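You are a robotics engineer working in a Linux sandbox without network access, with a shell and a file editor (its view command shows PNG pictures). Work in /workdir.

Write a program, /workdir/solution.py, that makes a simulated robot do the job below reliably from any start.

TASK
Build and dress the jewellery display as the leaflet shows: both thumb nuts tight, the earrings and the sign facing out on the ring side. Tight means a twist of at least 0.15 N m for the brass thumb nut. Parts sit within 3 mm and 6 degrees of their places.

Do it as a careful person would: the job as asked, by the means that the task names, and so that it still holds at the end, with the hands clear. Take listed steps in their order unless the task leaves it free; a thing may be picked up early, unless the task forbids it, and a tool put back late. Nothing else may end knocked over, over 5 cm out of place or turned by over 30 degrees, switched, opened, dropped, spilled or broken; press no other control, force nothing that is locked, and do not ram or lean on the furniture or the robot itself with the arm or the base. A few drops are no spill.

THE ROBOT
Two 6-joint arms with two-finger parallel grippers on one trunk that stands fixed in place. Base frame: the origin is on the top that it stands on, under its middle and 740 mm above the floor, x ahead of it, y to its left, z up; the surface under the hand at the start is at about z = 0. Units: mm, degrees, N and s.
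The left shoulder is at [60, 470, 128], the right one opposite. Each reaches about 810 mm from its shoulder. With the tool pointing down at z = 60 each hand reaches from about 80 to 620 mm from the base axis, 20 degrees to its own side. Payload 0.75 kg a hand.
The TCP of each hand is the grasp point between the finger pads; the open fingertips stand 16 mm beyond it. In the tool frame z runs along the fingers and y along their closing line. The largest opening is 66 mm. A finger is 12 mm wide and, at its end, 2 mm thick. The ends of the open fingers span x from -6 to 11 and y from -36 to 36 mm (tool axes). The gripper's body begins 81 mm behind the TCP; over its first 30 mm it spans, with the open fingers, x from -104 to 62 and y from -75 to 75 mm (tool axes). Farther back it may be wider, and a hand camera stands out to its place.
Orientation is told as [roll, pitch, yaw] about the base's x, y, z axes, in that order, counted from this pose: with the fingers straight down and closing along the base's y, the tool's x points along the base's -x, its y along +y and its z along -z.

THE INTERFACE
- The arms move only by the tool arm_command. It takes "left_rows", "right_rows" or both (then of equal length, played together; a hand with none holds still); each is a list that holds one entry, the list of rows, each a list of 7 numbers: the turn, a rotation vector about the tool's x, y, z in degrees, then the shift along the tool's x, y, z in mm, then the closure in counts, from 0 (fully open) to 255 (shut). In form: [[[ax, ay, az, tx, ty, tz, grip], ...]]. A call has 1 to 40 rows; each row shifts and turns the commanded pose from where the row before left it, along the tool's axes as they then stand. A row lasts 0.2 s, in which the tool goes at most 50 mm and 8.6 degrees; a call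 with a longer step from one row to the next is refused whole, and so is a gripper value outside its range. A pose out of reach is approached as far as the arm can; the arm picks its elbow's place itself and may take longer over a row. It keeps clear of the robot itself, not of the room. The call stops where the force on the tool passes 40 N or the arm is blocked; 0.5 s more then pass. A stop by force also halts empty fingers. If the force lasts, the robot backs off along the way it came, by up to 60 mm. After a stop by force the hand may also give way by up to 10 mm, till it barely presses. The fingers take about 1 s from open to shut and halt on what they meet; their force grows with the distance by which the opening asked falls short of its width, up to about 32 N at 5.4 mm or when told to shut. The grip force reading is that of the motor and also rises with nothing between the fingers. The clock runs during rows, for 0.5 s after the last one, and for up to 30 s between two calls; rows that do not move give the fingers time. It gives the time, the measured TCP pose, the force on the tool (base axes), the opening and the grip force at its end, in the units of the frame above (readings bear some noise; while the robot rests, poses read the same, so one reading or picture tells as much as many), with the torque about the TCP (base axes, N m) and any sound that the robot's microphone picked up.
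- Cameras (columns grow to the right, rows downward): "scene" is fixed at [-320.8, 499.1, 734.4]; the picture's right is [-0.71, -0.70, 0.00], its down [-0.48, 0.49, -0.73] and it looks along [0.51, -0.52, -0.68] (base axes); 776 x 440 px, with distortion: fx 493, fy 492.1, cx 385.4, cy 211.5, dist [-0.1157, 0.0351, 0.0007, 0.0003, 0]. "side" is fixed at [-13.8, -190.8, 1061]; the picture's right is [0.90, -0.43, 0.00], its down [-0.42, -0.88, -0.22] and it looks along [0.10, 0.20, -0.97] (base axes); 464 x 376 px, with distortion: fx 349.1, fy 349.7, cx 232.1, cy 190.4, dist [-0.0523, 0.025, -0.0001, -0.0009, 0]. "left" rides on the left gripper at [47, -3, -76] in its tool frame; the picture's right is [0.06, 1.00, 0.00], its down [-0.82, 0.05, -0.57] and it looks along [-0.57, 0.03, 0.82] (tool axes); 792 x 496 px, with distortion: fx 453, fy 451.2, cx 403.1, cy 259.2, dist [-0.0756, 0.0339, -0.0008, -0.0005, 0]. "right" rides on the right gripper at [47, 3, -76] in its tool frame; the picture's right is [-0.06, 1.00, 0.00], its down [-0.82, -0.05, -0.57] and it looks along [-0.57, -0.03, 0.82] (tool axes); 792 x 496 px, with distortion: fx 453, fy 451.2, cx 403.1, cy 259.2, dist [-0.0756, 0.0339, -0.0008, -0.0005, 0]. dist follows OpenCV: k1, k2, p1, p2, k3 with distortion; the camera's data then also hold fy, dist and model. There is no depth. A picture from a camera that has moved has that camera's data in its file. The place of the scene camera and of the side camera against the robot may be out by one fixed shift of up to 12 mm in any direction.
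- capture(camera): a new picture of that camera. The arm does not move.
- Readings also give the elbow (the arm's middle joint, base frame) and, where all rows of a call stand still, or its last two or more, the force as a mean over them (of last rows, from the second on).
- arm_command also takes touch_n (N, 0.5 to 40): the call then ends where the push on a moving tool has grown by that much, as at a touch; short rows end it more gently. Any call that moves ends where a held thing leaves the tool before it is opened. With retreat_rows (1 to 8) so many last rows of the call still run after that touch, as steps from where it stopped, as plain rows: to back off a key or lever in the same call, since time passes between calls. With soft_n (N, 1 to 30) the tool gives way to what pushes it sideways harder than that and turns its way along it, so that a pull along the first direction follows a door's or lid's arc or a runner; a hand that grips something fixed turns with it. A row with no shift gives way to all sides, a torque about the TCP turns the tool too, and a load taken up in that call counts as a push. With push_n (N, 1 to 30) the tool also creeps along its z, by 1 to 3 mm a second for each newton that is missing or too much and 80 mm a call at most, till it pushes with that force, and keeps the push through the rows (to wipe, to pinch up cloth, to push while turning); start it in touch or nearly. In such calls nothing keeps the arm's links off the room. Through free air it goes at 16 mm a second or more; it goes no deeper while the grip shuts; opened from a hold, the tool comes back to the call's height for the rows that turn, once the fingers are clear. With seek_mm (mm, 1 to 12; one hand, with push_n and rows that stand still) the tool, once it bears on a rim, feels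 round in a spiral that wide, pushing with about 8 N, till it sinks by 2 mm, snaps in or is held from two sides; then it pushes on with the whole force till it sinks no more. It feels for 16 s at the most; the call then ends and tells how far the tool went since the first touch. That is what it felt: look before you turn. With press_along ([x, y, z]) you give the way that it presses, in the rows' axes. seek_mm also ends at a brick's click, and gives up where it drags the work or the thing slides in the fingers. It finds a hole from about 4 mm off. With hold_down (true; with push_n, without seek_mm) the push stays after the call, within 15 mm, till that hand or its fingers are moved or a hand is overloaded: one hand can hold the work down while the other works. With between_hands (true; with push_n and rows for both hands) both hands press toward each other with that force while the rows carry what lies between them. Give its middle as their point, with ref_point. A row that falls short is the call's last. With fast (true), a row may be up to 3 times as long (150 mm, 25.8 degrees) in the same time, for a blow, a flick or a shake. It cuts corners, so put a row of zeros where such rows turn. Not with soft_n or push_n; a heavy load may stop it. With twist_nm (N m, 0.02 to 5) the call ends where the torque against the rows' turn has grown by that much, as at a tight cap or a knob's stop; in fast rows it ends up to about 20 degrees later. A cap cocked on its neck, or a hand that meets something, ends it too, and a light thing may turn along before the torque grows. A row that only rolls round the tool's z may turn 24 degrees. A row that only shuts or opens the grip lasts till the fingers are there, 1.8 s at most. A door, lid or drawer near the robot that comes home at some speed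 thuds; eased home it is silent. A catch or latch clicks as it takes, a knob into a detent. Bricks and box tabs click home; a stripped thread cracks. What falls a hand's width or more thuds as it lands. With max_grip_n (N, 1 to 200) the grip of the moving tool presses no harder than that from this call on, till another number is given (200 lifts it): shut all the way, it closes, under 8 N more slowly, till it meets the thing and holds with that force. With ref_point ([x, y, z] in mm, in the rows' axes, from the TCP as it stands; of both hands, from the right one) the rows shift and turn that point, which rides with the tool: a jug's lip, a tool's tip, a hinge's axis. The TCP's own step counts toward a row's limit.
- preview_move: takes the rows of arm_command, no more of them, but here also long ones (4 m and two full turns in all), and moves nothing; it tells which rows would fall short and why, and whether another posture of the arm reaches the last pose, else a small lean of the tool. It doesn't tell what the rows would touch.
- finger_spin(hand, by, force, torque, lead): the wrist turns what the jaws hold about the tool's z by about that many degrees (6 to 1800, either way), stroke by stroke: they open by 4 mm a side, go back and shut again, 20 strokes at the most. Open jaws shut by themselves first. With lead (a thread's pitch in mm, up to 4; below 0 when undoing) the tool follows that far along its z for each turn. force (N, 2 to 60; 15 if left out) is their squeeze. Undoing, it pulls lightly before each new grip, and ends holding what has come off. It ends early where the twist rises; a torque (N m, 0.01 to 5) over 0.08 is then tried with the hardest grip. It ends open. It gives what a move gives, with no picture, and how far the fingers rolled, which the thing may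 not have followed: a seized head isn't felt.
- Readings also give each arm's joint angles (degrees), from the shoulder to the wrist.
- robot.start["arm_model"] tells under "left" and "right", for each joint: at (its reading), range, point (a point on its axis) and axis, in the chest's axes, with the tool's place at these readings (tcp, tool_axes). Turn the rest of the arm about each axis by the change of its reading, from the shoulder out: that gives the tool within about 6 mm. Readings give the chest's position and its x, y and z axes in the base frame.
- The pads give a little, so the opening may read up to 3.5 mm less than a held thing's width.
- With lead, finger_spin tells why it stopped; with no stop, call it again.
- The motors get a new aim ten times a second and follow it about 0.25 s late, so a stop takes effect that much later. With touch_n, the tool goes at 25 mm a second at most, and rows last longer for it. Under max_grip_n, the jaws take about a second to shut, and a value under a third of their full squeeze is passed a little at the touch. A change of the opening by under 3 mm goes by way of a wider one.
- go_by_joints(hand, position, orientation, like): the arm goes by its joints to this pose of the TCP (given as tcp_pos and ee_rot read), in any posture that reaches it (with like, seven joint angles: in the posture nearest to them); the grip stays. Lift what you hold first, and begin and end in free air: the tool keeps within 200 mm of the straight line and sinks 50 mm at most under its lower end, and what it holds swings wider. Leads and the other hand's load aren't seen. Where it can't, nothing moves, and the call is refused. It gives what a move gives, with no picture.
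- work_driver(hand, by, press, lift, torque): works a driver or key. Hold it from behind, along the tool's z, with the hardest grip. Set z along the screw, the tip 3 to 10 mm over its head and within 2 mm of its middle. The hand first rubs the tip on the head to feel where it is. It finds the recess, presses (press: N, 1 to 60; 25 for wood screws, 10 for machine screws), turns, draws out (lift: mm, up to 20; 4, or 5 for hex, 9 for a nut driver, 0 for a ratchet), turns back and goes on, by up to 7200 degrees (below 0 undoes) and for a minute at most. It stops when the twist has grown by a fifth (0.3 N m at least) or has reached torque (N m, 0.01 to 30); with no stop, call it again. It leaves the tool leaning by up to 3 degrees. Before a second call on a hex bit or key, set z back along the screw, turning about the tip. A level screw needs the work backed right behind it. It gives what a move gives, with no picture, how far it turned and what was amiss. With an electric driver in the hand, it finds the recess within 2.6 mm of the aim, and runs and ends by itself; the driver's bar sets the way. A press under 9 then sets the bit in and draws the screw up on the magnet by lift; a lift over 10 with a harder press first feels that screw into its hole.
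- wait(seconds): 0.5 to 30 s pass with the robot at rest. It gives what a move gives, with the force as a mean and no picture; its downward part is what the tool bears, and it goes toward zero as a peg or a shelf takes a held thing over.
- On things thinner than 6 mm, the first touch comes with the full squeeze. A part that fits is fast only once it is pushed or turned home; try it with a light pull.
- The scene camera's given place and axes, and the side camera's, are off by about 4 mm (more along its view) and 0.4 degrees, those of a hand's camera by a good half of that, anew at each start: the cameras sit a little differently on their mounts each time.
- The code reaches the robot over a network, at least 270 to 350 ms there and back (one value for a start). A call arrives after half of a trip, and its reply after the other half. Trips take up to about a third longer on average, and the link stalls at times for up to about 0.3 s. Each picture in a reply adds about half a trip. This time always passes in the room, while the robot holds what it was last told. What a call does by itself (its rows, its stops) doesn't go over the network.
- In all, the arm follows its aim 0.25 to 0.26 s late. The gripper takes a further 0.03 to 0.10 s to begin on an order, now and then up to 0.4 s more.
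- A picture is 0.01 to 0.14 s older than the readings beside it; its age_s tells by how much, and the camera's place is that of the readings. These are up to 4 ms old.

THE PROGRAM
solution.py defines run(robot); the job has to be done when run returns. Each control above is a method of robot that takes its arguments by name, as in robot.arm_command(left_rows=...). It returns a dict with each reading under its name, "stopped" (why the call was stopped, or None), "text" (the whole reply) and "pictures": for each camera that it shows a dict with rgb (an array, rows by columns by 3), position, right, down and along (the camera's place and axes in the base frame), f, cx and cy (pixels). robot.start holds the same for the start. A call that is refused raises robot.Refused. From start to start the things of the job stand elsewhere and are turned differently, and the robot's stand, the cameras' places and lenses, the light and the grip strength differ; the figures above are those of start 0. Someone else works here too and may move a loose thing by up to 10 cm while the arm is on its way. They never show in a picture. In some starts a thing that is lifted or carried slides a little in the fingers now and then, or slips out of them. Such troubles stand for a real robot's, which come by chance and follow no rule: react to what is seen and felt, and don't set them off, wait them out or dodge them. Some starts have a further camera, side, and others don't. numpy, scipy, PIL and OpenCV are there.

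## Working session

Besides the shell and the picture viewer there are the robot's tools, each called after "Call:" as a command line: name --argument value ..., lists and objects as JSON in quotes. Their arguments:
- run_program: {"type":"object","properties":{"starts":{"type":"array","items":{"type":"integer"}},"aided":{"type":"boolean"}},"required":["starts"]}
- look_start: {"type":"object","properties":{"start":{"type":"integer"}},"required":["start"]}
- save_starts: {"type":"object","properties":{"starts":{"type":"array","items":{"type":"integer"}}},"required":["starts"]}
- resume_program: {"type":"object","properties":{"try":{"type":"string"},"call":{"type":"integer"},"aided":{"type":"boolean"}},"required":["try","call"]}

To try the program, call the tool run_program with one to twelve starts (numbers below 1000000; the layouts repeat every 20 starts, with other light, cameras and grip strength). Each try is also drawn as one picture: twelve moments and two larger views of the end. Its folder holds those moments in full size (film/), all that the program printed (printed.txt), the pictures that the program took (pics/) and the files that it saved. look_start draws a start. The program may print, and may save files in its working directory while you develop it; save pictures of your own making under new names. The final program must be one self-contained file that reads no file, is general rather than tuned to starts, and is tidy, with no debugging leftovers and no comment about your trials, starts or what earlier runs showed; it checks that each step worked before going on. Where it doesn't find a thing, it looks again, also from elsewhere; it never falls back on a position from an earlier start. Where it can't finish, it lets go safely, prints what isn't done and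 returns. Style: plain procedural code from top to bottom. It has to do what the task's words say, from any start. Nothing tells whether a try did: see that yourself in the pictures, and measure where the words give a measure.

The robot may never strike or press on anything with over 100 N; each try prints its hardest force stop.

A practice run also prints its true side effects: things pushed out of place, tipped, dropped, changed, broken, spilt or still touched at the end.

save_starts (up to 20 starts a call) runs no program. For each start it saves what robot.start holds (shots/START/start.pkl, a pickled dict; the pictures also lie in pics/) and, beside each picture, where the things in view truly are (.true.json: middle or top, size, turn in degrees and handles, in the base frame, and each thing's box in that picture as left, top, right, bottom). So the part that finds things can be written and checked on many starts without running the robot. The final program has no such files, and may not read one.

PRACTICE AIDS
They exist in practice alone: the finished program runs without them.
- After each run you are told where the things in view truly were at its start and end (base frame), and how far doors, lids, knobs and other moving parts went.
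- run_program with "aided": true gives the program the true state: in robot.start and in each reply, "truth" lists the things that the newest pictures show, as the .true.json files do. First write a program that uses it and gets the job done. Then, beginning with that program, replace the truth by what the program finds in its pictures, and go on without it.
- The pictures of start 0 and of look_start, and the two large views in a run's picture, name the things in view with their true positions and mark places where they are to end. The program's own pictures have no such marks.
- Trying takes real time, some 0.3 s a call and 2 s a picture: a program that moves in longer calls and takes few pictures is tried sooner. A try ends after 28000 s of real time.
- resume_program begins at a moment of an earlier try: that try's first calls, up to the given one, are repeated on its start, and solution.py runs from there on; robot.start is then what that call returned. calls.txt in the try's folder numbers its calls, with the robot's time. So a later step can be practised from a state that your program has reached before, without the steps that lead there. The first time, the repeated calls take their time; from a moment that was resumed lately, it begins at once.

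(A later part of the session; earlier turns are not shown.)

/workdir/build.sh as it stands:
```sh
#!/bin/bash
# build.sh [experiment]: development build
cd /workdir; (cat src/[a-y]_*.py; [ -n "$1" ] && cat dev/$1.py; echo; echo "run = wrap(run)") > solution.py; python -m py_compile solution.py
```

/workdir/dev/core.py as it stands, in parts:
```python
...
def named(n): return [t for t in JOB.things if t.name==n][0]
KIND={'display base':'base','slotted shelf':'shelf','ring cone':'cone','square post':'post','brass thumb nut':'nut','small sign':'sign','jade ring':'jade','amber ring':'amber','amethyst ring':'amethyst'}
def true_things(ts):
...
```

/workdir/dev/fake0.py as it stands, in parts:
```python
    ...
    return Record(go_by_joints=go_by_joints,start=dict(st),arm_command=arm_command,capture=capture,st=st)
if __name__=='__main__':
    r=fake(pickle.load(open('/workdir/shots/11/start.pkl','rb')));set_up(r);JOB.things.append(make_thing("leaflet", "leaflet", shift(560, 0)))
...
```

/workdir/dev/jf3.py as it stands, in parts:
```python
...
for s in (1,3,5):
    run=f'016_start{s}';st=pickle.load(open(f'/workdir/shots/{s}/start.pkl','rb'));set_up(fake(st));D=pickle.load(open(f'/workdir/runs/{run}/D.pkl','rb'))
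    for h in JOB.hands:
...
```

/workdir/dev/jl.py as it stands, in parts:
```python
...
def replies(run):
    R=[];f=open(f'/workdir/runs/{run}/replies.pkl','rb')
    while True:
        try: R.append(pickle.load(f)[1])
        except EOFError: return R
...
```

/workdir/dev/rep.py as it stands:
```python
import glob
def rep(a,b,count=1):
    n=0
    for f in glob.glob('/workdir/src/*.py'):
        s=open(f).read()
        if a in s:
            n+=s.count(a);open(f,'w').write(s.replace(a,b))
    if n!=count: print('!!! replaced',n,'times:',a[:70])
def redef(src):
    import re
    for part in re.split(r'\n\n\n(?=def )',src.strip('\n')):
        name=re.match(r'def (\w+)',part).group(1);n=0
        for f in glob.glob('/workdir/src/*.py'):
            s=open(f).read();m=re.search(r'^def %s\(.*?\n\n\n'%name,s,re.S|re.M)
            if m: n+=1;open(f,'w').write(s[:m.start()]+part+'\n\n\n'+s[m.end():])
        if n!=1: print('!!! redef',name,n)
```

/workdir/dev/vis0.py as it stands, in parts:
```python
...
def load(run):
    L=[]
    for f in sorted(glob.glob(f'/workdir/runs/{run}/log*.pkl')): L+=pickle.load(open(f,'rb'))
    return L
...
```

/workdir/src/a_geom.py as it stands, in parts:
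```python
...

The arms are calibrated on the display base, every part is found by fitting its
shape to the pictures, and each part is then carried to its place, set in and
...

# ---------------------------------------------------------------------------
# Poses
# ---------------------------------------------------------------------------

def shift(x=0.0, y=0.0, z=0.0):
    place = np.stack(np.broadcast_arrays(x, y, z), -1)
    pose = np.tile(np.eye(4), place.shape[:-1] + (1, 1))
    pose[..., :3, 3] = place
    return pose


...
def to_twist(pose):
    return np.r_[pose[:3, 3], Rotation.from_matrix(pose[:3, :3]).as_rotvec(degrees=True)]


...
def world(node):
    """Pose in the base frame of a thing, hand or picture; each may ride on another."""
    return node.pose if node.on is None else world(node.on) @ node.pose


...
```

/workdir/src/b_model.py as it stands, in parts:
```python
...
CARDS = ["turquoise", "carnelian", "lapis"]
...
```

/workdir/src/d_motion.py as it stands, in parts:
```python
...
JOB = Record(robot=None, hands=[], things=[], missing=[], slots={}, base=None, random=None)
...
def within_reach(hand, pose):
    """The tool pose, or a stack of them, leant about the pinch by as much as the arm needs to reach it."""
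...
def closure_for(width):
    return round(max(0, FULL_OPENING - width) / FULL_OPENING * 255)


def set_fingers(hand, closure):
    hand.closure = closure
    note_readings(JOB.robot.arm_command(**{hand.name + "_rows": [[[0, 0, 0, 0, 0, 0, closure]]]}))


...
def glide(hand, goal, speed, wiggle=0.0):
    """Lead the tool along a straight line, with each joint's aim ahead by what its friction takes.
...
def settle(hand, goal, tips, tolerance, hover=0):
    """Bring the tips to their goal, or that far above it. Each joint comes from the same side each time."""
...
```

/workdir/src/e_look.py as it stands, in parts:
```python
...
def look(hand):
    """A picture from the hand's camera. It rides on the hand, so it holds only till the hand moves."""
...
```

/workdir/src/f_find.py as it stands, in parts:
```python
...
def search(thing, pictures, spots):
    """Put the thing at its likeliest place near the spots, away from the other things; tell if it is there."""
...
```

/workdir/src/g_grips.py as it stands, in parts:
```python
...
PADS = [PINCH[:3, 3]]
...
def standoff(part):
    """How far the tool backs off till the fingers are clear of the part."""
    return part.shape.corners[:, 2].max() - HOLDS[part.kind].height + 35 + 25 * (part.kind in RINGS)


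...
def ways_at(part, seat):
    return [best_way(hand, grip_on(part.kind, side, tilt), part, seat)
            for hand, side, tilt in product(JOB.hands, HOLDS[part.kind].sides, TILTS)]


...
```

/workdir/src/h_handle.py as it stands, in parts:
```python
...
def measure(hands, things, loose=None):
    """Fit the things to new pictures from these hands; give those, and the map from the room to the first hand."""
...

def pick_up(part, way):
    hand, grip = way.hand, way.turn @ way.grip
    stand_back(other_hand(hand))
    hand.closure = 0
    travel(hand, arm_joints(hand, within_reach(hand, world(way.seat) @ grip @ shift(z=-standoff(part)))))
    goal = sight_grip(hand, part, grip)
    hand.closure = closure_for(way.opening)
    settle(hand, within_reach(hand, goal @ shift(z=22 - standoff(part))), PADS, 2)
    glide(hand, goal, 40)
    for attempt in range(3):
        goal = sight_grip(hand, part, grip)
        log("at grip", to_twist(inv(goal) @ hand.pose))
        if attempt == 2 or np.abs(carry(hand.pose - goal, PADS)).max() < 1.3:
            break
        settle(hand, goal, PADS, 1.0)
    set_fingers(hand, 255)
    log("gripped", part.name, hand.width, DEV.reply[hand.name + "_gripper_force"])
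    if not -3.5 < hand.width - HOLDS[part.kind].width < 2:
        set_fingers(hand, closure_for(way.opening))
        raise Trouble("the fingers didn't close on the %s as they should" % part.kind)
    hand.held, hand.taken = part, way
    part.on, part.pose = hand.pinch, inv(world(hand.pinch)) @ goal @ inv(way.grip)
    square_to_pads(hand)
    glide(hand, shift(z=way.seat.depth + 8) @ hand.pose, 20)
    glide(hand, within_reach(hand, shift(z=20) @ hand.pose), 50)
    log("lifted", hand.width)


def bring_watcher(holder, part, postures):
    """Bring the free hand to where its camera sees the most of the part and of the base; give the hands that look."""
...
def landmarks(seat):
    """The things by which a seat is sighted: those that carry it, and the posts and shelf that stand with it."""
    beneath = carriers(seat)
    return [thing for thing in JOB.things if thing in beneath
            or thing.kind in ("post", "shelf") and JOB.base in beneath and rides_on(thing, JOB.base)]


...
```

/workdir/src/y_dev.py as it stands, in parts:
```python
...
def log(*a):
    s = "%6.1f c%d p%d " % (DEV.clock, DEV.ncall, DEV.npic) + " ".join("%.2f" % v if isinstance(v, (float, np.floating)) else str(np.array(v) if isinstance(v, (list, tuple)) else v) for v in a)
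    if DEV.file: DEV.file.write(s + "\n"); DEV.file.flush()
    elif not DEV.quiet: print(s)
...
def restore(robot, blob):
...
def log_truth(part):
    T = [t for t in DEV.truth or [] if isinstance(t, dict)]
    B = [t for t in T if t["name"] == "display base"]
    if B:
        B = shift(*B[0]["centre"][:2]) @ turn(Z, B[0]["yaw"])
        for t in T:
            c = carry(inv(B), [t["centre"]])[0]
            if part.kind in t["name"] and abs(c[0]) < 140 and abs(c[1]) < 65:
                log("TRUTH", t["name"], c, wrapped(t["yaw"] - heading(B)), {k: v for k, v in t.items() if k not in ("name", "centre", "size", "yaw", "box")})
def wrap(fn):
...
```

```bash
cd /workdir && cat > dev/fin.py <<'EOF'
# fin.py RUN...: last true pose of each part, relative to the base
import sys,pickle,glob,numpy as np
def replies(run):
    f=open(run+'/replies.pkl','rb')
    while True:
        try: yield pickle.load(f)
        except EOFError: return
if __name__=='__main__':
  for run in sorted(sum([glob.glob('/workdir/runs/'+a+'*') for a in sys.argv[1:]],[])):
    last={}
    for name,r in replies(run):
        for t in r.get('truth') or []:
            last[t['name']]=t
    B=last['display base'];a=np.radians(B['yaw']);R=np.array([[np.cos(a),np.sin(a),0],[-np.sin(a),np.cos(a),0],[0,0,1]])
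    s=run.split('_')[-1]+': '
    for n,t in last.items():
        if any(k in n for k in('card','sign','shelf','ring ','post')) or n.endswith('ring'):
            c=R@(np.array(t['centre'])-[*B['centre'][:2],0])
            s+='%s(%.0f %.0f %.0f|%d) '%(n.split()[0][:4],*c,t['tilt'])
    print(s)
  print(last['lapis earring card'],last['brass thumb nut'])
EOF
python dev/fin.py 019
```

```text
start20: squa(112 36 70|0) slot(-0 36 113|0) ring(10 -34 46|0) jade(-99 -34 36|0) ambe(-44 -33 36|0) amet(10 -34 36|0) turq(-55 30 144|7) carn(-0 30 144|7) lapi(56 31 144|7) smal(81 -33 39|0) 
start21: squa(113 36 70|0) slot(0 36 113|0) ring(11 -34 46|0) jade(-100 -35 36|0) ambe(-43 -34 36|0) amet(11 -33 36|0) turq(-55 30 144|7) carn(-0 30 144|7) lapi(56 31 144|7) smal(83 -33 39|0) 
start22: squa(112 36 70|0) slot(-1 36 113|0) ring(-45 -34 46|0) jade(-100 -32 36|0) ambe(-44 -32 36|0) amet(8 -33 36|0) turq(-58 31 144|7) carn(-1 31 144|7) lapi(55 30 144|7) smal(80 -34 39|0) 
start23: squa(112 36 70|0) slot(-1 36 113|0) ring(-99 -35 46|0) jade(-99 -33 36|0) ambe(-44 -34 36|0) amet(11 -32 36|0) turq(-57 31 144|7) carn(-2 31 144|7) lapi(56 31 144|7) smal(82 -33 39|0) 
start24: squa(111 36 70|0) slot(-1 36 113|0) ring(-45 -34 46|0) jade(-99 -35 36|0) ambe(-45 -35 36|0) amet(10 -35 36|0) turq(-58 30 144|7) carn(-2 30 144|7) lapi(56 30 144|7) smal(81 -34 39|0) 
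start26: squa(111 36 70|0) slot(0 36 113|0) ring(-99 -34 46|0) jade(-99 -33 36|0) ambe(-44 -33 36|0) amet(12 -34 36|0) turq(-57 30 144|7) carn(-1 31 144|7) lapi(56 33 144|2) smal(82 -34 39|0) 
start27: squa(112 36 70|0) slot(-0 36 113|0) ring(-44 -34 46|0) jade(-100 -33 36|0) ambe(-44 -34 36|0) amet(10 -33 36|0) turq(-57 30 144|7) carn(-1 30 144|7) lapi(56 31 144|7) smal(82 -33 39|0) 
start28: squa(112 35 70|0) slot(-0 36 113|0) ring(10 -34 46|0) jade(-101 -34 36|0) ambe(-45 -33 36|0) amet(11 -35 36|0) turq(-57 31 144|7) carn(0 31 144|7) lapi(55 31 144|4) smal(81 -34 39|0) 
start29: squa(111 36 70|0) slot(-1 37 113|0) ring(-100 -33 46|0) jade(-100 -32 36|0) ambe(-44 -33 36|0) amet(11 -33 36|0) turq(-57 31 144|7) carn(-1 31 144|7) lapi(55 31 144|7) smal(81 -34 39|0) 
start30: squa(112 35 70|0) slot(-0 35 113|0) ring(9 -34 46|0) jade(-100 -33 36|0) ambe(-45 -33 36|0) amet(9 -32 36|0) turq(-57 30 144|7) carn(-1 30 144|7) lapi(56 30 144|7) smal(82 -35 39|0) 
start34: squa(112 37 70|1) slot(-0 38 113|1) ring(-45 -34 46|0) jade(-99 -33 36|0) ambe(-44 -34 36|0) amet(10 -34 36|0) turq(-57 33 144|6) carn(-1 33 144|6) lapi(55 32 144|6) smal(82 -34 39|0) 
start35: squa(112 36 70|0) slot(-0 36 113|0) ring(-45 -35 46|0) jade(-99 -34 36|0) ambe(-44 -34 36|0) amet(10 -33 36|0) turq(-56 30 144|7) carn(-1 31 144|7) lapi(56 33 144|1) smal(82 -33 39|0) 
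{'name': 'lapis earring card', 'centre': [434.0, -83.0, 144.0], 'size': [46.0, 6.0, 66.0], 'yaw': -92.0, 'tilt': 1, 'foot_top_z': [111.0, 177.0]} {'name': 'brass thumb nut', 'centre': [435.0, -139.0, 129.0], 'size': [25.0, 25.0, 17.0], 'yaw': 120.0, 'tilt': 0, 'foot_top_z': [121.0, 138.0]}
```

View /workdir/runs/019_start20/film.png

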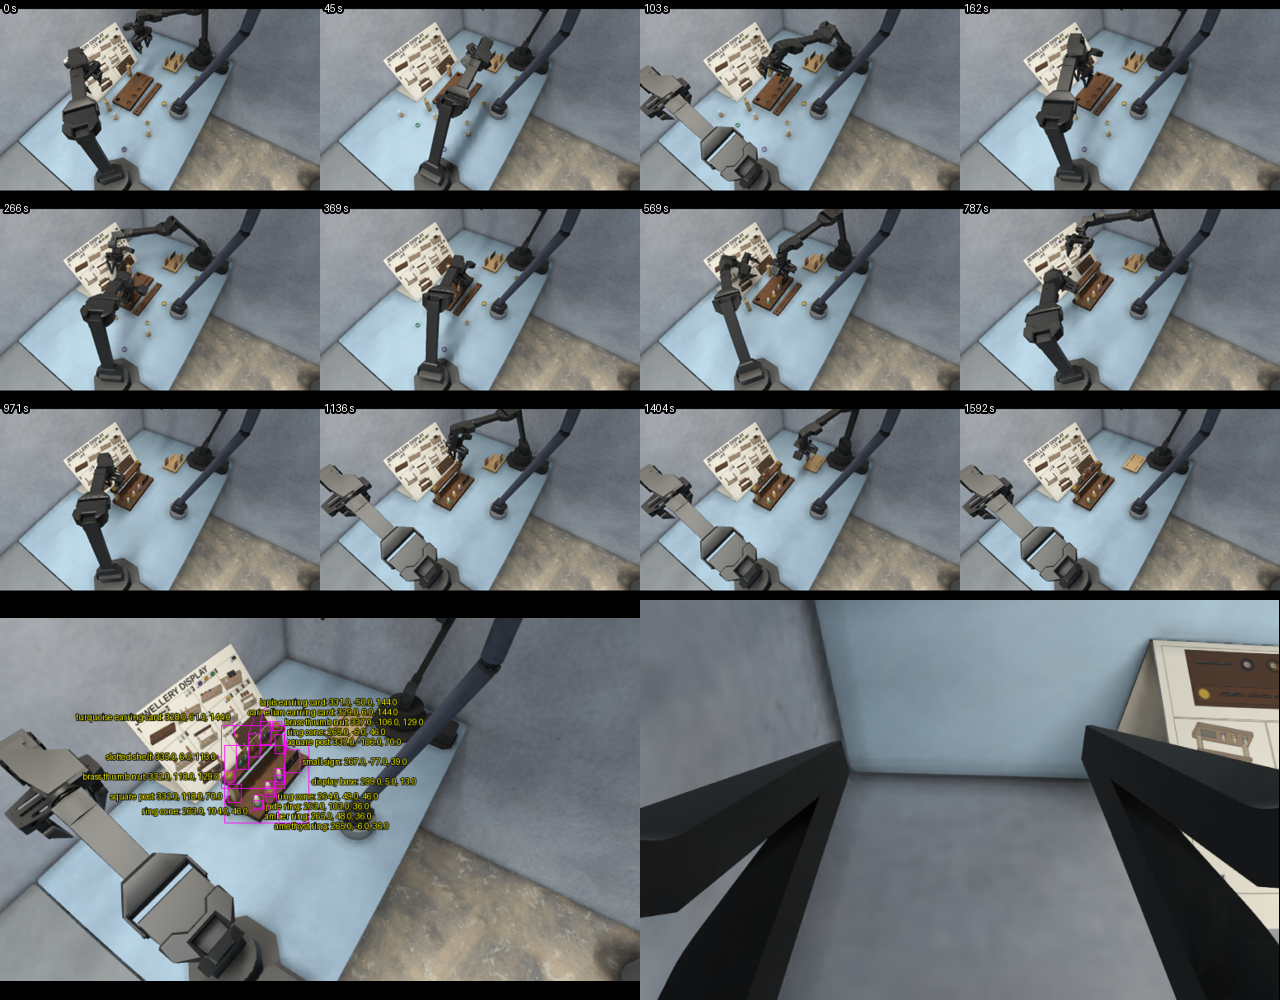

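```bash
cd /workdir && cat > dev/ct.py <<'EOF'
import sys,glob,numpy as np
sys.path.insert(0,'/workdir/dev')
from fin import replies
for run in sorted(sum([glob.glob('/workdir/runs/'+a+'*') for a in sys.argv[1:]],[])):
    H={}
    for name,r in replies(run):
        for t in r.get('truth') or []:
            if 'card' in t['name']:
                h=H.setdefault(t['name'][:4],[]);k=(t['tilt'],int(t['centre'][2]))
                if not h or h[-1][1]!=k: h.append((int(r.get('clock',0) or clock),k))
        clock=r.get('clock',0) or (clock if name!='start' else 0) if name!='start' else 0
    print(run[-7:])
    for n,h in H.items(): print('  ',n,' '.join('%d:%d@%d'%(c,*k) for c,k in h if k[1] in(40,41,42,143,144,145)))
EOF
sed -i 's/^for run in sorted/clock=0\nfor run in sorted/' dev/ct.py; python dev/ct.py 019_start20 019_start22 019_start23 019_start26 019_start28 019_start34 019_start35; cat start0/pics/000_scene.json | head -c 1500; ls start0 start0/pics shots/0/pics; python - <<'EOF'
import json
d=json.load(open('/workdir/shots/0/pics/000_scene.true.json'))
print({k:(v if k!='things' else None) for k,v in d.items()})
for t in d['things']:
    if 'card' in t['name'] or 'sign' in t['name'] or 'shelf' in t['name']: print(t)
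EOF
```

```text
start20
   turq 0:6@41 551:7@41 1209:0@41 1242:1@144 1273:0@144 1310:1@144 1311:0@144 1315:7@144 1364:6@144 1367:7@144 1369:6@144 1373:7@144 1557:6@144 1560:7@144 1569:6@144 1572:7@144
   carn 0:6@41 551:7@41 1338:0@41 1367:1@145 1369:1@144 1373:7@144 1557:6@144 1560:7@144 1569:6@144 1572:7@144
   lapi 0:6@41 553:7@41 1397:0@41 1571:0@144 1575:7@144
start22
   turq 1591:6@41 596:7@41 1338:1@41 1377:1@144 1379:1@145 1382:7@144 1429:6@144 1430:7@144 1432:6@144 1436:7@144 1437:6@144 1439:7@144 1494:6@144 1498:7@144 1499:6@144 1501:7@144 1501:6@144 1503:7@144
   carn 1591:6@41 596:7@41 1406:1@41 1436:1@145 1437:0@144 1442:4@144 1498:5@144 1503:7@144
   lapi 1591:6@41 596:7@41 1467:0@41 1498:0@145 1499:0@144 1503:7@144
start23
   turq 1519:6@41 609:7@41 1434:1@41 1465:1@144 1471:7@144 1517:6@144 1521:7@144 1522:6@144 1527:7@144 1572:6@144 1575:7@144 1577:6@144 1578:7@144
   carn 1519:6@41 611:7@41 1492:1@41 1521:0@144 1522:1@144 1524:0@144 1527:7@144 1572:6@144 1575:7@144 1577:6@144 1578:7@144
   lapi 1519:6@41 609:7@41 1548:0@41 1575:0@145 1577:0@144 1582:7@144
start26
   turq 1595:6@41 574:7@41 1398:0@41 1430:1@144 1434:6@144 1501:7@144 1506:6@144 1510:7@144
   carn 1595:6@41 574:7@41 1455:0@41 1506:1@144 1508:1@145 1510:7@144
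   lapi 1595:6@41 574:7@41 1535:0@41 1565:1@145 1567:0@144 1571:2@144
start28
   turq 1586:6@41 583:7@41 1368:0@41 1403:1@144 1404:0@144 1407:7@144 1464:6@144 1466:7@144 1466:6@144 1469:7@144 1518:6@144 1522:7@144 1524:6@144 1525:7@144
   carn 1586:6@41 585:7@41 1431:0@41 1463:0@145 1464:0@144 1469:7@144 1518:6@144 1522:7@144 1524:6@144 1525:7@144
   lapi 1586:6@41 585:7@41 1490:1@41 1524:0@144 1528:4@144
start34
   turq 1544:6@41 665:7@41 1385:0@41 1450:0@144 1452:0@145 1455:7@144 1599:6@144
   carn 1544:6@41 665:7@41 1480:0@41 1525:0@144 1529:7@144 1599:6@144
   lapi 1544:6@41 667:7@41 1554:0@41 1605:0@144 1609:6@144
start35
   turq 1623:6@41 709:7@41 1520:1@41 1566:0@41 1567:1@41 1570:0@41 1640:1@144 1644:7@144
   carn 1623:6@41 709:7@41 1464:0@41 1490:0@145 1492:1@144 1493:0@144 1496:7@144 1633:6@144 1635:7@144 1640:6@144 1644:7@144
   lapi 1623:6@41 711:7@41 1560:6@41 1562:7@41 1567:6@41 1570:7@41 1667:0@41 1700:0@145 1701:1@144
{"position": [-320.8, 499.1, 734.4], "right": [-0.715, -0.6991, 0.0], "down": [-0.4767, 0.4875, -0.7315], "along": [0.5114, -0.523, -0.6818], "f": 493.0, "cx": 385.4, "cy": 211.5, "fy": 492.1, "dist": [-0.1157, 0.0351, 0.0007, 0.0003, 0], "model": "radial", "age_s": 0.067}shots/0/pics:
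000_left.json
000_left.png
000_left.true.json
000_right.json
000_right.png
000_right.true.json
000_scene.json
000_scene.png
000_scene.true.json
000_side.json
000_side.png
000_side.true.json

start0:
pics

start0/pics:
000_left.json
000_left.png
000_right.json
000_right.png
000_scene.json
000_scene.png
000_side.json
000_side.png
{'time_s': 0.0, 'things': None}
{'name': 'slotted shelf', 'centre': [195.0, 10.0, 8.0], 'size': [260.0, 36.0, 16.0], 'yaw': -90.0, 'tilt': 0, 'foot_top_z': [0.0, 16.0], 'box': [320, 201, 422, 279]}
{'name': 'turquoise earring card', 'centre': [172.0, -377.0, 41.0], 'size': [46.0, 6.0, 66.0], 'yaw': -89.0, 'tilt': 6, 'foot_top_z': [8.0, 74.0], 'box': [488, 134, 500, 163]}
{'name': 'carnelian earring card', 'centre': [241.0, -291.0, 41.0], 'size': [46.0, 6.0, 66.0], 'yaw': -89.0, 'tilt': 6, 'foot_top_z': [8.0, 74.0], 'box': [443, 137, 456, 166]}
{'name': 'lapis earring card', 'centre': [171.0, -292.0, 41.0], 'size': [46.0, 6.0, 66.0], 'yaw': -89.0, 'tilt': 6, 'foot_top_z': [8.0, 74.0], 'box': [466, 149, 480, 178]}
{'name': 'small sign', 'centre': [241.0, -376.0, 31.0], 'size': [70.0, 3.0, 46.0], 'yaw': -89.0, 'tilt': 0, 'foot_top_z': [8.0, 54.0], 'box': [462, 128, 481, 153]}
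```

```bash
cd /workdir && for r in runs/019*; do echo -n "${r##*_} "; grep -E -B2 'placed (turq|carn|lapi)' $r/log.txt | grep -v -E 'SNAP|^--' | sed -E 's/ +/ /g; s/\[ /[/g; s/(^|[^0-9])0\./\1./g; s/ (base|post|shelf|rack) [-.0-9\/]+//g; s/^ ?[0-9.]+ c[0-9]+ p[0-9]+ //; s/measure[^|]*//; s/(turquoise|carnelian|lapis) //g' | tr '\n' ' '; echo; done; dev/lg 019_start20 'PLAN lapis' | grep -v settle | head -22 | cut -c1-230
```

```text
start20 | .28/.86 | .54/.81 placed [.07 -1.65 .61 -.66 .56 -.37] | .69/.66 | .79/.79 placed [-.03 .85 -.66 7.04 .14 -.01] | .47/.65 | .77/.80 placed [.07 .67 -.17 6.92 -.07 .13] | .26/.67 placed [.43 .94 1.28 6.76 -.75 -.3 ] | .66/.70 | .64/.79 placed [.36 .78 -1.16 6.62 -.29 .1 ] 
start21 | .57/.61 | .76/.80 placed [.5 .35 .05 6.53 .08 . ] | .71/.68 | .67/.79 placed [-.01 -.32 .16 6.48 -.14 -.32] | .81/.67 | .80/.79 placed [.04 1.49 -1.58 6.77 -.07 .2 ] | .76/.67 | .56/.78 placed [.45 .6 -.98 6.21 .26 .26] 
start22 | .66/.44 | .76/.80 placed [.31 .19 .41 6.97 -.45 -.24] | .56/.69 | .79/.79 placed [.19 .29 -.81 4.31 -.08 .16] | .73/.68 | .67/.79 placed [-.2 .46 -.66 6.57 .08 .08] 
start23 | .63/.66 | .77/.80 placed [-.08 .3 -.04 6.54 -.06 .01] | .71/.67 | .67/.80 placed [.15 .25 -.18 6.4 .09 .04] | .77/.67 | .72/.79 placed [1.02 1.03 -1.57 7.06 -.3 .12] 
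start24 | .30/.66 | .74/.79 placed [-.05 2.02 -1.2 7.95 -.64 -.02] | .71/.68 | .73/.79 placed [.2 -.14 -1.82 4.76 .34 -.17] | .80/.67 | .62/.79 placed [.49 .57 -.78 6.66 .12 .05] 
start26 | .32/.68 | .83/.79 placed [-.26 1.35 -.93 7.69 -.47 -.08] | .33/.68 | .69/.80 placed [.89 1.14 -.75 7.31 -1.99 -.03] | .43/.71 | .72/.80 placed [.74 -.52 . 3.05 -.08 .27] 
start27 | .35/.68 | .75/.79 placed [.99 .92 -.56 7.21 -.87 .03] | .81/.67 | .66/.79 placed [1.24 .99 -1.43 6.42 -.15 .01] | .84/.66 | .69/.79 placed [-.66 .2 -1.1 5.5 -.07 -.11] 
start28 | .77/.67 | .76/.79 placed [.91 1.51 -1.56 6.52 -.5 .09] | .81/.67 | .72/.79 placed [1.15 1.23 -1.6 6.87 -.56 .04] | .33/.66 | .65/.79 placed [-.17 .48 -.28 5.19 -.14 .04] 
start29 | .66/.74 placed [-1.19 -.78 .27 .48 -.61 .08] | .77/.66 | .81/.78 placed [1.34 1.61 -2.2 6.64 -.64 .37] | .64/.67 | .68/.79 placed [1.01 .73 -1.38 5.71 .39 -.3 ] | .43/.67 | .73/.79 placed [-.16 .85 -.4 6.72 .06 -.24] 
start30 | .55/.69 | .78/.79 placed [-.78 .67 -.43 6.68 .64 .13] | .29/.68 | .76/.81 placed [.92 .53 -.2 6.44 .21 -.25] | .44/.67 | .75/.79 placed [-.11 1.42 -1.3 7.18 -.39 .03] | .46/.66 | .68/.79 placed [.12 1.32 -1.47 7.06 -.01 -.17] 
start34 | .75/.68 | .85/.79 placed [-.15 .84 -.8 5.76 .08 .38] | .57/.58 | .74/.79 placed [-.53 1.29 -1.31 7.42 -.26 .17] | .51/.68 | .68/.79 placed [-.36 .28 -.39 6.04 .26 -.05] 
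start35 | .35/.67 | .68/.80 placed [-.28 .19 .4 7.07 -.3 .04] | .61/.80 | .61/.80 placed [-.91 -1.2 .09 -.02 -.57 -.8 ] | .30/.68 | .84/.79 placed [1.27 .99 -.74 7.51 -.69 -.18] | .71/.97 | .72/.79 placed [.25 -.2 -.78 .74 .4 -.01] 
1376 c683 p209 PLAN lapis right 9.06 8.86 18.00 relay
1388 c686 p210 measure [.26 -.04 -.94] | rack .90/.37
1393 c689 p211 measure [.24 -.02 -.76] | rack .89/.26
1393 c689 p211 at grip [1.04 -.24 1.37 -.07 .41 -.01]
1396 c691 p212 measure [.28 .01 -.83] | rack .88/.26
1396 c691 p212 at grip [.03 -.54 .92 -.06 .3 -.29]
1397 c692 p212 gripped lapis .20 33.60
1401 c694 p212 lifted .20
1403 c695 p212 watcher 0 0
1403 c696 p213 measure [.36 -.04 -1.07] | lapis .44/.47 rack .89/.22
1403 c696 p213 in hand [-4.63 .01 4.12 -.01 -2.05 .03] miss 9.23
1409 c699 p214 measure [.18 -.03 -.96] | lapis .39/.52 rack .85/.19
1409 c699 p214 in hand [-1.4 . 5.99 .02 -2.43 -.02] miss 3.31
1412 c701 p215 measure [.22 -.01 -1.13] | lapis .41/.52 rack .86/.19
1412 c701 p215 in hand [-1.47 . 6.54 .01 -2.27 -.01] miss .48
1415 c702 p215 entered [-.92 -.94 7.37 -.63 7.01 .01] [-.9 -1.5 1.6]
1416 c703 p215 slid [-4.31 .32 9.06 -.03 8.1 .1] [2.8 5.7 .2]
1418 c704 p215 slid [3.14 -.5 7.46 -.25 8.19 .05] [3.6 6. -.1]
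1420 c705 p215 slid [4.99 .71 3.5 .03 4.53 -.01] [-3. -4.6 9.7]
1423 c707 p215 pressed [.19 .71 -1.17 .2 -.4 .3] [-1.2 1. 15.9]
1425 c709 p216 measure [.28 .01 -.75] | lapis .35/.48 rack .85/.19
1425 c709 p216 seen [4.46 1.02 .74 .27 -1.88 .47] [-.5 .2 4.2]
```

```bash
cd /workdir && cat resume.sh dev/ov.py; cat dev/x6.py | head -40
```

```text
#!/bin/bash
# resume.sh xN RUN SNAP
cd /workdir; ./build.sh $1
python - <<PY >> solution.py
import base64,zlib
print('STATE=%r'%base64.b64encode(zlib.compress(open('/workdir/runs/$2/snap%03d.pkl'%$3,'rb').read())))
PY
grep " SNAP $3 " runs/$2/log.txt; wc -c solution.py
from core import *
import re
# ov.py RUN K pic... : overlays of the measure snapshots that end at these picture counts
run=sys.argv[1];k=float(sys.argv[2]);L=open(f'/workdir/runs/{run}/log.txt').read();ims=[]
for p in sys.argv[3:]:
    n=int(re.findall(r' p%s SNAP (\d+) measure'%p,L)[-1]);P,T=loadsnap(run,n)[:2]
    for pic in P:
        if k>0: ims.append(draw(pic,T,k))
        else:
            u,v=to_pixels(pic,carry(world(T[0]),[T[0].shape.middle*.6]))[0][0].astype(int);r=int(200/-k);u=np.clip(u,r,792-r);v=np.clip(v,r,496-r);ims.append(draw(pic,T,-k,.7,(u-r,v-r,u+r,v+r)))
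grid(ims,int(1620/(792*k)) if k>0 else 4)
def run(robot):
    set_up(robot)
    JOB.things.append(find_leaflet())
    D = []
    h = JOB.hands[1]
    p = h.reading[:3, 3].round() + [0, -20, 20]
    r = robot.go_by_joints(hand="right", position=[float(v) for v in p], orientation=[0, 0, 0])
    note_readings(r); h.aim = shift(*p) @ DOWN
    log(r["text"])
    for h in JOB.hands:
        stand_back(other_hand(h))
        for q in viewpoints(h, TABLE_SPOTS, (260, 340), (0, 55), 1500, [other_hand(h).joints], 140)[:14]:
            travel(h, q)
            o = [h.joints - q]
            for s in (1, -1):
                command(h, q + np.outer([3, 3, 2.25, 1.5, .75, 0, 0], JOINT_PLAY * s))
                o.append(h.joints - q)
            D.append((h.side, q, *o))
    pickle.dump(D, open("D.pkl", "wb"))
```

```bash
cd /workdir && cat > dev/ih.py <<'EOF'
import sys,glob,re,numpy as np
from collections import defaultdict
D=defaultdict(list)
for run in sorted(sum([glob.glob('/workdir/runs/'+a+'*') for a in sys.argv[1:]],[])):
    cur=None
    for l in open(run+'/log.txt'):
        w=l.split()
        if len(w)>4 and w[3]=='PLAN': cur=[];k=w[4];k='ring' if k in('jade','amber','amethyst') else 'card' if k in('turquoise','carnelian','lapis') else k;D[k].append((run[-11:],w[0],cur))
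        if 'in hand' in l: cur.append(np.array(re.search(r'\[(.*?)\]',l).group(1).split(),float)[[0,2,4]])
np.set_printoptions(precision=1,suppress=True,linewidth=200)
for k,v in D.items():
    v=[x for x in v if x[2]];A=np.array([x[2][-1] for x in v]);print(k,len(A),'mean',A.mean(0),'sd',A.std(0))
    for r,t,c in v:
        if (np.abs(c[-1]-np.median(A,0))>[3.5,3.5,4]).any(): print('    ',r,t,*c[-3:])
EOF
python dev/ih.py 017 019; grep -h NOTE runs/019*/log.txt | sed -E 's/^ *[0-9.]+ c[0-9]+ p[0-9]+ //; s/[0-9.]+/N/g' | sort | uniq -c | sort -rn | head
```

```text
cone 57 mean [ 0.1 -1.5 -0.6] sd [1.  0.9 0.8]
     019_start34 232.3 [-0.3 -2.4 -2.1] [ 0.5 -1.8 -4.9]
ring 53 mean [ 0.2 -1.1 -1.1] sd [0.8 0.8 1.2]
sign 17 mean [ 0.2 -0.8  0.3] sd [0.8 1.8 0.2]
     /017_start7 615.6 [ 1.1 -0.8 -0.1] [0.7 5.1 0.2] [1.1 4.6 0.3]
     019_start22 567.7 [0.8 2.1 0.5] [0.7 2.2 0.7]
post 32 mean [-0.2 -0.9  0. ] sd [0.8 1.6 0.5]
     019_start30 636.9 [ 0.   3.  -1.5] [ 0.   3.  -1.5]
     019_start34 702.8 [-0.4  5.2 -1.4] [-0.3  5.2 -1.4]
shelf 17 mean [-0.4 -0.2 -0.2] sd [1.1 2.1 1.4]
     /017_start4 2283.5 [-0.9  4.4  4.2] [-1.   7.7  3.8] [-1.   7.5  4. ]
nut 33 mean [-0.2 -0.8 -0.4] sd [0.9 0.8 1.5]
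     019_start20 793.2 [-1.7 -0.2 -5.2] [-1.7 -0.3 -5.5]
     019_start24 911.6 [-0.  -1.9 -4.3] [-0.1 -1.8 -4.3]
card 48 mean [-1.3  1.3  0.4] sd [2.2 2.8 2.2]
     /017_start2 1743.2 [ 1.3 -3.4  6.2] [ 0.8 -3.   5.7] [ 0.7 -2.9  5.8]
     /017_start5 1771.3 [1.4 4.5 0.9] [2.  3.9 0.9] [3.3 8.4 1.7]
     019_start20 1190.1 [-5.2  6.3 -1.1] [-5.2  6.4 -1.2]
     019_start20 1376.6 [-4.6  4.1 -2. ] [-1.4  6.  -2.4] [-1.5  6.5 -2.3]
     019_start20 1512.1 [-9.6 -3.7 13. ] [-9.9 -3.7 13.2]
     019_start22 1314.9 [2.9 3.9 1.1] [2.7 3.9 1.1] [3.  3.7 1. ]
     019_start22 1385.8 [-0.8  4.   0.2] [-0.9  4.3 -0.5]
     019_start26 1514.6 [-2.4  5.5  0.2] [-2.4  5.5  0.4]
     019_start28 1472.7 [-2.8  3.5  1.3] [-3.   4.9  1.2]
     019_start29 1498.9 [-1.2  3.5 -0.8] [-4.7  8.1 -3.9] [-4.4  8.1 -3.8]
     019_start29 1636.4 [-1.2 -1.4  0.9] [-1.  -3.2  1.1] [-0.9 -3.3  1. ]
     019_start34 1458.7 [0.7 0.4 0.3] [ 4.   0.4 -0.3]
     019_start35 1500.1 [-2.1 -1.2 -0.7] [-4.   4.6 -0.3]
```

```bash
cd /workdir && cat > /tmp/e.py <<'EOF'
import sys;sys.path.insert(0,'/workdir/dev')
from rep import *
rep('''def pick_up(part, way):
    hand, grip = way.hand, way.turn @ way.grip
''','''def reach_for(part, way):
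    """Bring the open fingers round the part; give the tool pose that was aimed at."""
    hand, grip = way.hand, way.turn @ way.grip
''')
rep('''            break
        settle(hand, goal, PADS, 1.0)
    set_fingers(hand, 255)
''','''            return goal
        settle(hand, goal, PADS, 1.0)


def draw_away(part, way):
    set_fingers(way.hand, closure_for(way.opening))
    glide(way.hand, within_reach(way.hand, way.hand.pose @ shift(z=-standoff(part))), 50)
    set_fingers(way.hand, 0)


def pick_up(part, way):
    hand, goal = way.hand, reach_for(part, way)
    set_fingers(hand, 255)
''')
rep('''    set_fingers(hand, closure_for(way.opening))
    glide(hand, within_reach(hand, hand.pose @ shift(z=-standoff(part))), 50)
    set_fingers(hand, 0)
    pictures''','''    draw_away(part, way)
    pictures''')
rep('''# ---------------------------------------------------------------------------
# Tightening a nut
''','''def stand_upright(card):
    """With loose fingers, tip a card back so that its foot slides to its slot's front wall, then raise it against that.

    Standing anywhere else in the slot, it would sag forward under its earrings.
    """
    way = min(ways_at(card, card.on), key=lambda one: one.cost)
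    hand, way.opening = way.hand, 50
    goal = reach_for(card, way)
    set_fingers(hand, closure_for(5))
    for lead in (7.5, -2):
        glide(hand, shift(*lead * world(card.on)[:3, 1]) @ goal, 6)
        log("led", lead, (hand.pose - goal)[:3, 3] @ world(card.on)[:3, :3], hand.width, hand.force)
        look(hand); log_truth(card)
    draw_away(card, way)
    return hand


# ---------------------------------------------------------------------------
# Tightening a nut
''')
EOF
python /tmp/e.py; cat > dev/x8.py <<'EOF'
def run(robot):
    restore(robot, STATE)
    cards = [t for k in CARDS for t in JOB.things if t.kind == k]
    for rnd in range(2):
        for card in cards:
            hand = stand_upright(card)
            look(hand); log_truth(card)
        hands = bring_watcher(hand, cards[1], [hand.joints])
        measure(hands, cards + landmarks(cards[1].on))
        log("leans", *[to_twist(c.pose) for c in cards])
        for card in cards: log_truth(card)
    robot.wait(seconds=30); look(hands[-1])
    for card in cards: log_truth(card)
EOF
sed -i 's/if k not in ("name", "centre", "size", "yaw", "box")})/if k == "tilt"})/' src/y_dev.py
grep installed runs/019_start22/log.txt | tail -1
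```

```text
1507.3 c727 p214 SNAP 136 installed
```

```bash
cd /workdir && ./resume.sh x8 019_start22 136; tail -4 runs/019_start22/calls.txt
```

```text
1507.3 c727 p214 SNAP 136 installed
153060 solution.py
726 1507.6 s capture
727 1508.1 s capture
728 1515.2 s arm_command
729 1519.1 s arm_command
```

Call:
resume_program --try "019_start22" --call 727 --aided true

```text
start 22: the program ran to its end; ended at 1763 s after 121 calls; force stops 0; side effects: none; picture: runs/020_start22/film.png
truly, at the start (base frame, mm): display base middle [288.0, 8.0, 13.0], turned -97.0 degrees; square post middle [304.0, 198.0, 60.0], turned -66.0 degrees; square post middle [381.0, -205.0, 60.0], turned -63.0 degrees; slotted shelf middle [118.0, -117.0, 8.0], turned -94.0 degrees; ring cone middle [120.0, 112.0, 27.0], turned 107.0 degrees; jade ring middle [246.0, 336.0, 5.0], turned -72.0 degrees; ring cone middle [88.0, 284.0, 27.0], turned -144.0 degrees; amber ring middle [181.0, 286.0, 5.0], turned -160.0 degrees; ring cone middle [407.0, 301.0, 27.0], turned -35.0 degrees; amethyst ring middle [405.0, -54.0, 5.0], turned -132.0 degrees; turquoise earring card middle [228.0, -273.0, 41.0], turned -107.0 degrees; carnelian earring card middle [320.0, -213.0, 41.0], turned -107.0 degrees; lapis earring card middle [253.0, -192.0, 41.0], turned -107.0 degrees; small sign middle [294.0, -294.0, 31.0], turned -107.0 degrees; brass thumb nut middle [253.0, 216.0, 8.0], turned -70.0 degrees; brass thumb nut middle [204.0, -387.0, 8.0], turned -93.0 degrees
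truly, at the end (base frame, mm): display base middle [286.0, 2.0, 13.0], turned -99.0 degrees; square post middle [340.0, 107.0, 70.0], turned 169.0 degrees; square post middle [304.0, -114.0, 70.0], turned 79.0 degrees; slotted shelf middle [322.0, -3.0, 113.0], turned -99.0 degrees; ring cone middle [269.0, 106.0, 46.0], turned 20.0 degrees; jade ring middle [270.0, 106.0, 36.0], turned -133.0 degrees; ring cone middle [251.0, -2.0, 46.0], turned 161.0 degrees; amber ring middle [261.0, 51.0, 36.0], turned -67.0 degrees; ring cone middle [260.0, 52.0, 46.0], turned 21.0 degrees; amethyst ring middle [252.0, -1.0, 36.0], turned 127.0 degrees; turquoise earring card middle [328.0, 53.0, 144.0], turned -99.0 degrees; carnelian earring card middle [318.0, -2.0, 144.0], turned -99.0 degrees; lapis earring card middle [310.0, -57.0, 144.0], turned -99.0 degrees; small sign middle [240.0, -72.0, 39.0], turned -99.0 degrees; brass thumb nut middle [340.0, 107.0, 129.0], turned 5.0 degrees; brass thumb nut middle [304.0, -114.0, 129.0], turned -58.0 degrees
```

```bash
cd /workdir; dev/lg 020_start22 . | grep -v -E 'settle|measure' | sed 's/ earring card//' | cut -c1-200
```

```text
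1521 c6 p2 at grip [-1.09 .06 -1.76 .15 .13 -.23]
1533 c12 p3 at grip [-.22 .59 -.5 .07 .16 .28]
1538 c14 p3 led 7.50 [.13 7. .13] 5.60 [-7.6 8.9 -3.9]
1538 c15 p4 TRUTH turquoise [-57.57 37.46 144.] .00 {'tilt': 6}
1541 c16 p4 led -2 [-.45 -1.47 .98] 5.60 [8.5 -10.7 3.]
1541 c17 p5 TRUTH turquoise [-56.94 33.5 144.] .00 {'tilt': 1}
1547 c21 p6 TRUTH turquoise [-56.94 33.5 144.] .00 {'tilt': 1}
1563 c28 p8 at grip [.58 -1.87 -2.21 .09 -.24 .27]
1568 c31 p9 at grip [-1.05 -.08 -.04 -.01 .09 .23]
1573 c33 p9 led 7.50 [.22 7.27 .97] 5.80 [-5.7 -8.8 -2.6]
1573 c34 p10 TRUTH carnelian [-.85 37.33 144.] .00 {'tilt': 6}
1576 c35 p10 led -2 [.12 -1.43 -.76] 5.80 [8.5 13.1 3.8]
1576 c36 p11 TRUTH carnelian [-1.21 33.22 144.] .00 {'tilt': 2}
1582 c40 p12 TRUTH carnelian [-1.21 33.22 144.] .00 {'tilt': 2}
1590 c45 p14 at grip [-.17 -1.37 -1.41 .36 .06 .11]
1595 c48 p15 at grip [.17 -.28 .14 -.25 -.07 -.12]
1600 c50 p15 led 7.50 [.32 6.36 .69] 4.40 [-6.6 -7.8 -1.9]
1600 c51 p16 TRUTH lapis [54.88 37.04 144.] .00 {'tilt': 6}
1603 c52 p16 led -2 [.04 -1.55 -.62] 4.40 [7.3 10.4 1.9]
1603 c53 p17 TRUTH lapis [54.52 32.93 144.] .00 {'tilt': 1}
1608 c57 p18 TRUTH lapis [54.52 32.93 144.] .00 {'tilt': 1}
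1608 c57 p18 watcher 80 297.37
1616 c60 p20 leans [-.17 -.67 -.01 1.14 -.08 -.24] [.06 -.56 -.07 1.57 . -.05] [.4 -.34 -.07 .73 -.01 .02]
1616 c60 p20 TRUTH turquoise [-56.94 33.5 144.] .00 {'tilt': 1}
1616 c60 p20 TRUTH carnelian [-1.06 32.23 144.] .00 {'tilt': 2}
1616 c60 p20 TRUTH lapis [54.52 32.93 144.] .00 {'tilt': 1}
1635 c66 p22 at grip [-.73 .43 -1.69 -.02 .06 -.]
1643 c70 p23 at grip [.02 .2 .54 .12 -.28 .13]
1648 c72 p23 led 7.50 [-.08 6.91 .5] 5.20 [-8. 9.3 -3.]
1648 c73 p24 TRUTH turquoise [-56.58 37.61 144.] .00 {'tilt': 6}
1651 c74 p24 led -2 [.56 -1.03 1.95] 5.20 [8. -10.3 1.2]
1651 c75 p25 TRUTH turquoise [-56.94 33.5 144.] .00 {'tilt': 1}
1656 c79 p26 TRUTH turquoise [-56.94 33.5 144.] .00 {'tilt': 1}
1672 c86 p28 at grip [.47 -1.31 -2.48 .19 -.06 .36]
1678 c89 p29 at grip [-.28 .33 .17 .05 -.02 .08]
1683 c91 p29 led 7.50 [.09 6.63 1.22] 5.60 [-7.2 -10.6 -4.1]
1683 c92 p30 TRUTH carnelian [-.85 37.33 144.] .00 {'tilt': 5}
1686 c93 p30 led -2 [.42 -1.49 -.78] 5.60 [7.2 9.7 1.4]
1686 c94 p31 TRUTH carnelian [-1.21 33.22 144.] .00 {'tilt': 2}
1691 c98 p32 TRUTH carnelian [-1.21 33.22 144.] .00 {'tilt': 2}
1699 c103 p34 at grip [.78 -2.68 -2.5 .29 .02 .19]
1704 c106 p35 at grip [-.27 .55 .01 -.02 -.03 .27]
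1709 c108 p35 led 7.50 [.06 6.13 .97] 5.40 [-6. -9.5 -3.7]
1709 c109 p36 TRUTH lapis [54.88 37.04 144.] .00 {'tilt': 7}
1712 c110 p36 led -2 [.02 -.83 -.23] 5.40 [7.2 10.1 3.1]
1712 c111 p37 TRUTH lapis [54.52 32.93 144.] .00 {'tilt': 1}
1718 c115 p38 TRUTH lapis [54.52 32.93 144.] .00 {'tilt': 1}
1718 c115 p38 watcher 80 316.74
1730 c119 p40 leans [-.43 -.04 -.16 1.9 .03 .14] [-.23 -.37 -.02 1.92 -. -.02] [-.07 -.03 -.11 1.19 . .02]
1730 c119 p40 TRUTH turquoise [-56.94 33.5 144.] .00 {'tilt': 1}
1730 c119 p40 TRUTH carnelian [-1.06 32.23 144.] .00 {'tilt': 2}
1730 c119 p40 TRUTH lapis [54.52 32.93 144.] .00 {'tilt': 1}
1762 c121 p41 TRUTH turquoise [-56.94 33.5 144.] .00 {'tilt': 1}
1762 c121 p41 TRUTH carnelian [-1.06 32.23 144.] .00 {'tilt': 2}
1762 c121 p41 TRUTH lapis [54.52 32.93 144.] .00 {'tilt': 1}
1762 c121 p41 END cpu 10.18
```

```bash
cd /workdir && cat > dev/na.py <<'EOF'
# na.py RUN..: true turn of each nut (relative to its post) beyond 6 turns, against the twist felt
import sys,glob,re,numpy as np
sys.path.insert(0,'/workdir/dev')
from fin import replies
wr=lambda a,p=360:(a+p/2)%p-p/2
for run in sorted(sum([glob.glob('/workdir/runs/'+a+'*') for a in sys.argv[1:]],[])):
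    H={1:[],-1:[]};B=None;P={}
    for i,(name,r) in enumerate(replies(run)):
        T=r.get('truth') or []
        for t in T:
            if t['name']=='display base': B=t
        for t in T:
            if t['name']=='square post' and t['centre'][2]==70: P[int(np.sign(t['centre'][1]-B['centre'][1]))]=t
        for t in T:
            if 'nut' in t['name'] and 128<=t['centre'][2]<=135 and t['tilt']<2:
                s=int(np.sign(t['centre'][1]-B['centre'][1]))
                if s in P and np.hypot(*(np.array(P[s]['centre'])-t['centre'])[:2])<2.5: H[s].append((i,t['centre'][2],t['yaw']-P[s]['yaw'],B['yaw']))
    tw=[np.array(re.search(r'\[(.*?)\]',l).group(1).split(),float) for l in open(run+'/log.txt') if ' twists ' in l]
    print(run[-7:],*['| %+4.0f z%d base%+.0f'%(wr(h[0][2]-h[-1][2]),h[-1][1],h[-1][3]-h[0][3]) for h in H.values() if h],*['| last %.2f m3 %.2f first %.2f'%(t[-1],t[-3:].mean(),t[2:8].mean()) for t in tw])
EOF
python dev/na.py 019 017_start5 017_start2; ls runs | tr '\n' ' '; grep -h adjust runs/019*/log.txt | awk '{print $NF}' | sort -n | awk '{a[NR]=$1} END{print a[int(NR/2)],a[int(NR*.9)],a[NR]}'
```

```text
_start2 |  +12 z129 base+0 |  +16 z129 base+0 | last 0.26 m3 0.20 first -0.00 | last 0.23 m3 0.20 first -0.01
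_start5 |  +15 z129 base+0 |  +14 z129 base+0 | last 0.27 m3 0.21 first 0.01 | last 0.22 m3 0.20 first 0.02
start20 |  +15 z129 base-2 |  +15 z129 base-2 | last 0.27 m3 0.24 first 0.02 | last 0.28 m3 0.23 first -0.00
start21 |  +15 z129 base-5 |  +17 z129 base-5 | last 0.25 m3 0.22 first 0.00 | last 0.25 m3 0.23 first -0.02
start22 |  +15 z129 base-2 |  +12 z129 base-2 | last 0.29 m3 0.22 first 0.01 | last 0.21 m3 0.20 first 0.01
start23 |  +13 z129 base-3 |  +14 z129 base-3 | last 0.21 m3 0.21 first 0.02 | last 0.25 m3 0.21 first 0.03
start24 |  +16 z129 base-3 |  +16 z129 base-3 | last 0.23 m3 0.23 first 0.01 | last 0.26 m3 0.22 first 0.02
start26 |  +13 z129 base-3 |   +6 z129 base-3 | last 0.22 m3 0.20 first 0.01 | last 0.24 m3 0.20 first 0.04
start27 |  +17 z129 base-2 |  +14 z129 base-2 | last 0.31 m3 0.25 first -0.01 | last 0.24 m3 0.19 first 0.01
start28 |  +14 z129 base+0 |  +16 z129 base+0 | last 0.27 m3 0.22 first 0.04 | last 0.27 m3 0.23 first 0.02
start29 |  +12 z129 base-2 |  +11 z129 base-2 | last 0.26 m3 0.20 first 0.02 | last 0.27 m3 0.22 first 0.07
start30 |  +13 z129 base-2 |  +17 z129 base-2 | last 0.24 m3 0.20 first 0.07 | last 0.26 m3 0.22 first 0.01
start34 |  +14 z129 base-2 |  +17 z129 base-2 | last 0.23 m3 0.19 first 0.01 | last 0.27 m3 0.22 first 0.02
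start35 |  +13 z129 base-1 |  +15 z129 base-1 | last 0.25 m3 0.22 first 0.01 | last 0.24 m3 0.21 first 0.01
002_start11 003_start0 004_start0 004_start14 004_start25 005_start0 006_start25 007_start25 008_start11 008_start19 008_start2 009_start11 010_start0 010_start1 010_start2 010_start3 010_start4 010_start5 010_start6 010_start7 010_start8 010_start9 011_start2 012_start2 013_start2 014_start2 015_start0 015_start9 016_start1 016_start3 016_start5 017_start0 017_start1 017_start10 017_start14 017_start2 017_start3 017_start4 017_start5 017_start6 017_start7 018_start11 018_start2 018_start4 018_start5 018_start7 018_start8 019_start20 019_start21 019_start22 019_start23 019_start24 019_start26 019_start27 019_start28 019_start29 019_start30 019_start34 019_start35 020_start22 0.52 1.06 1.90
```

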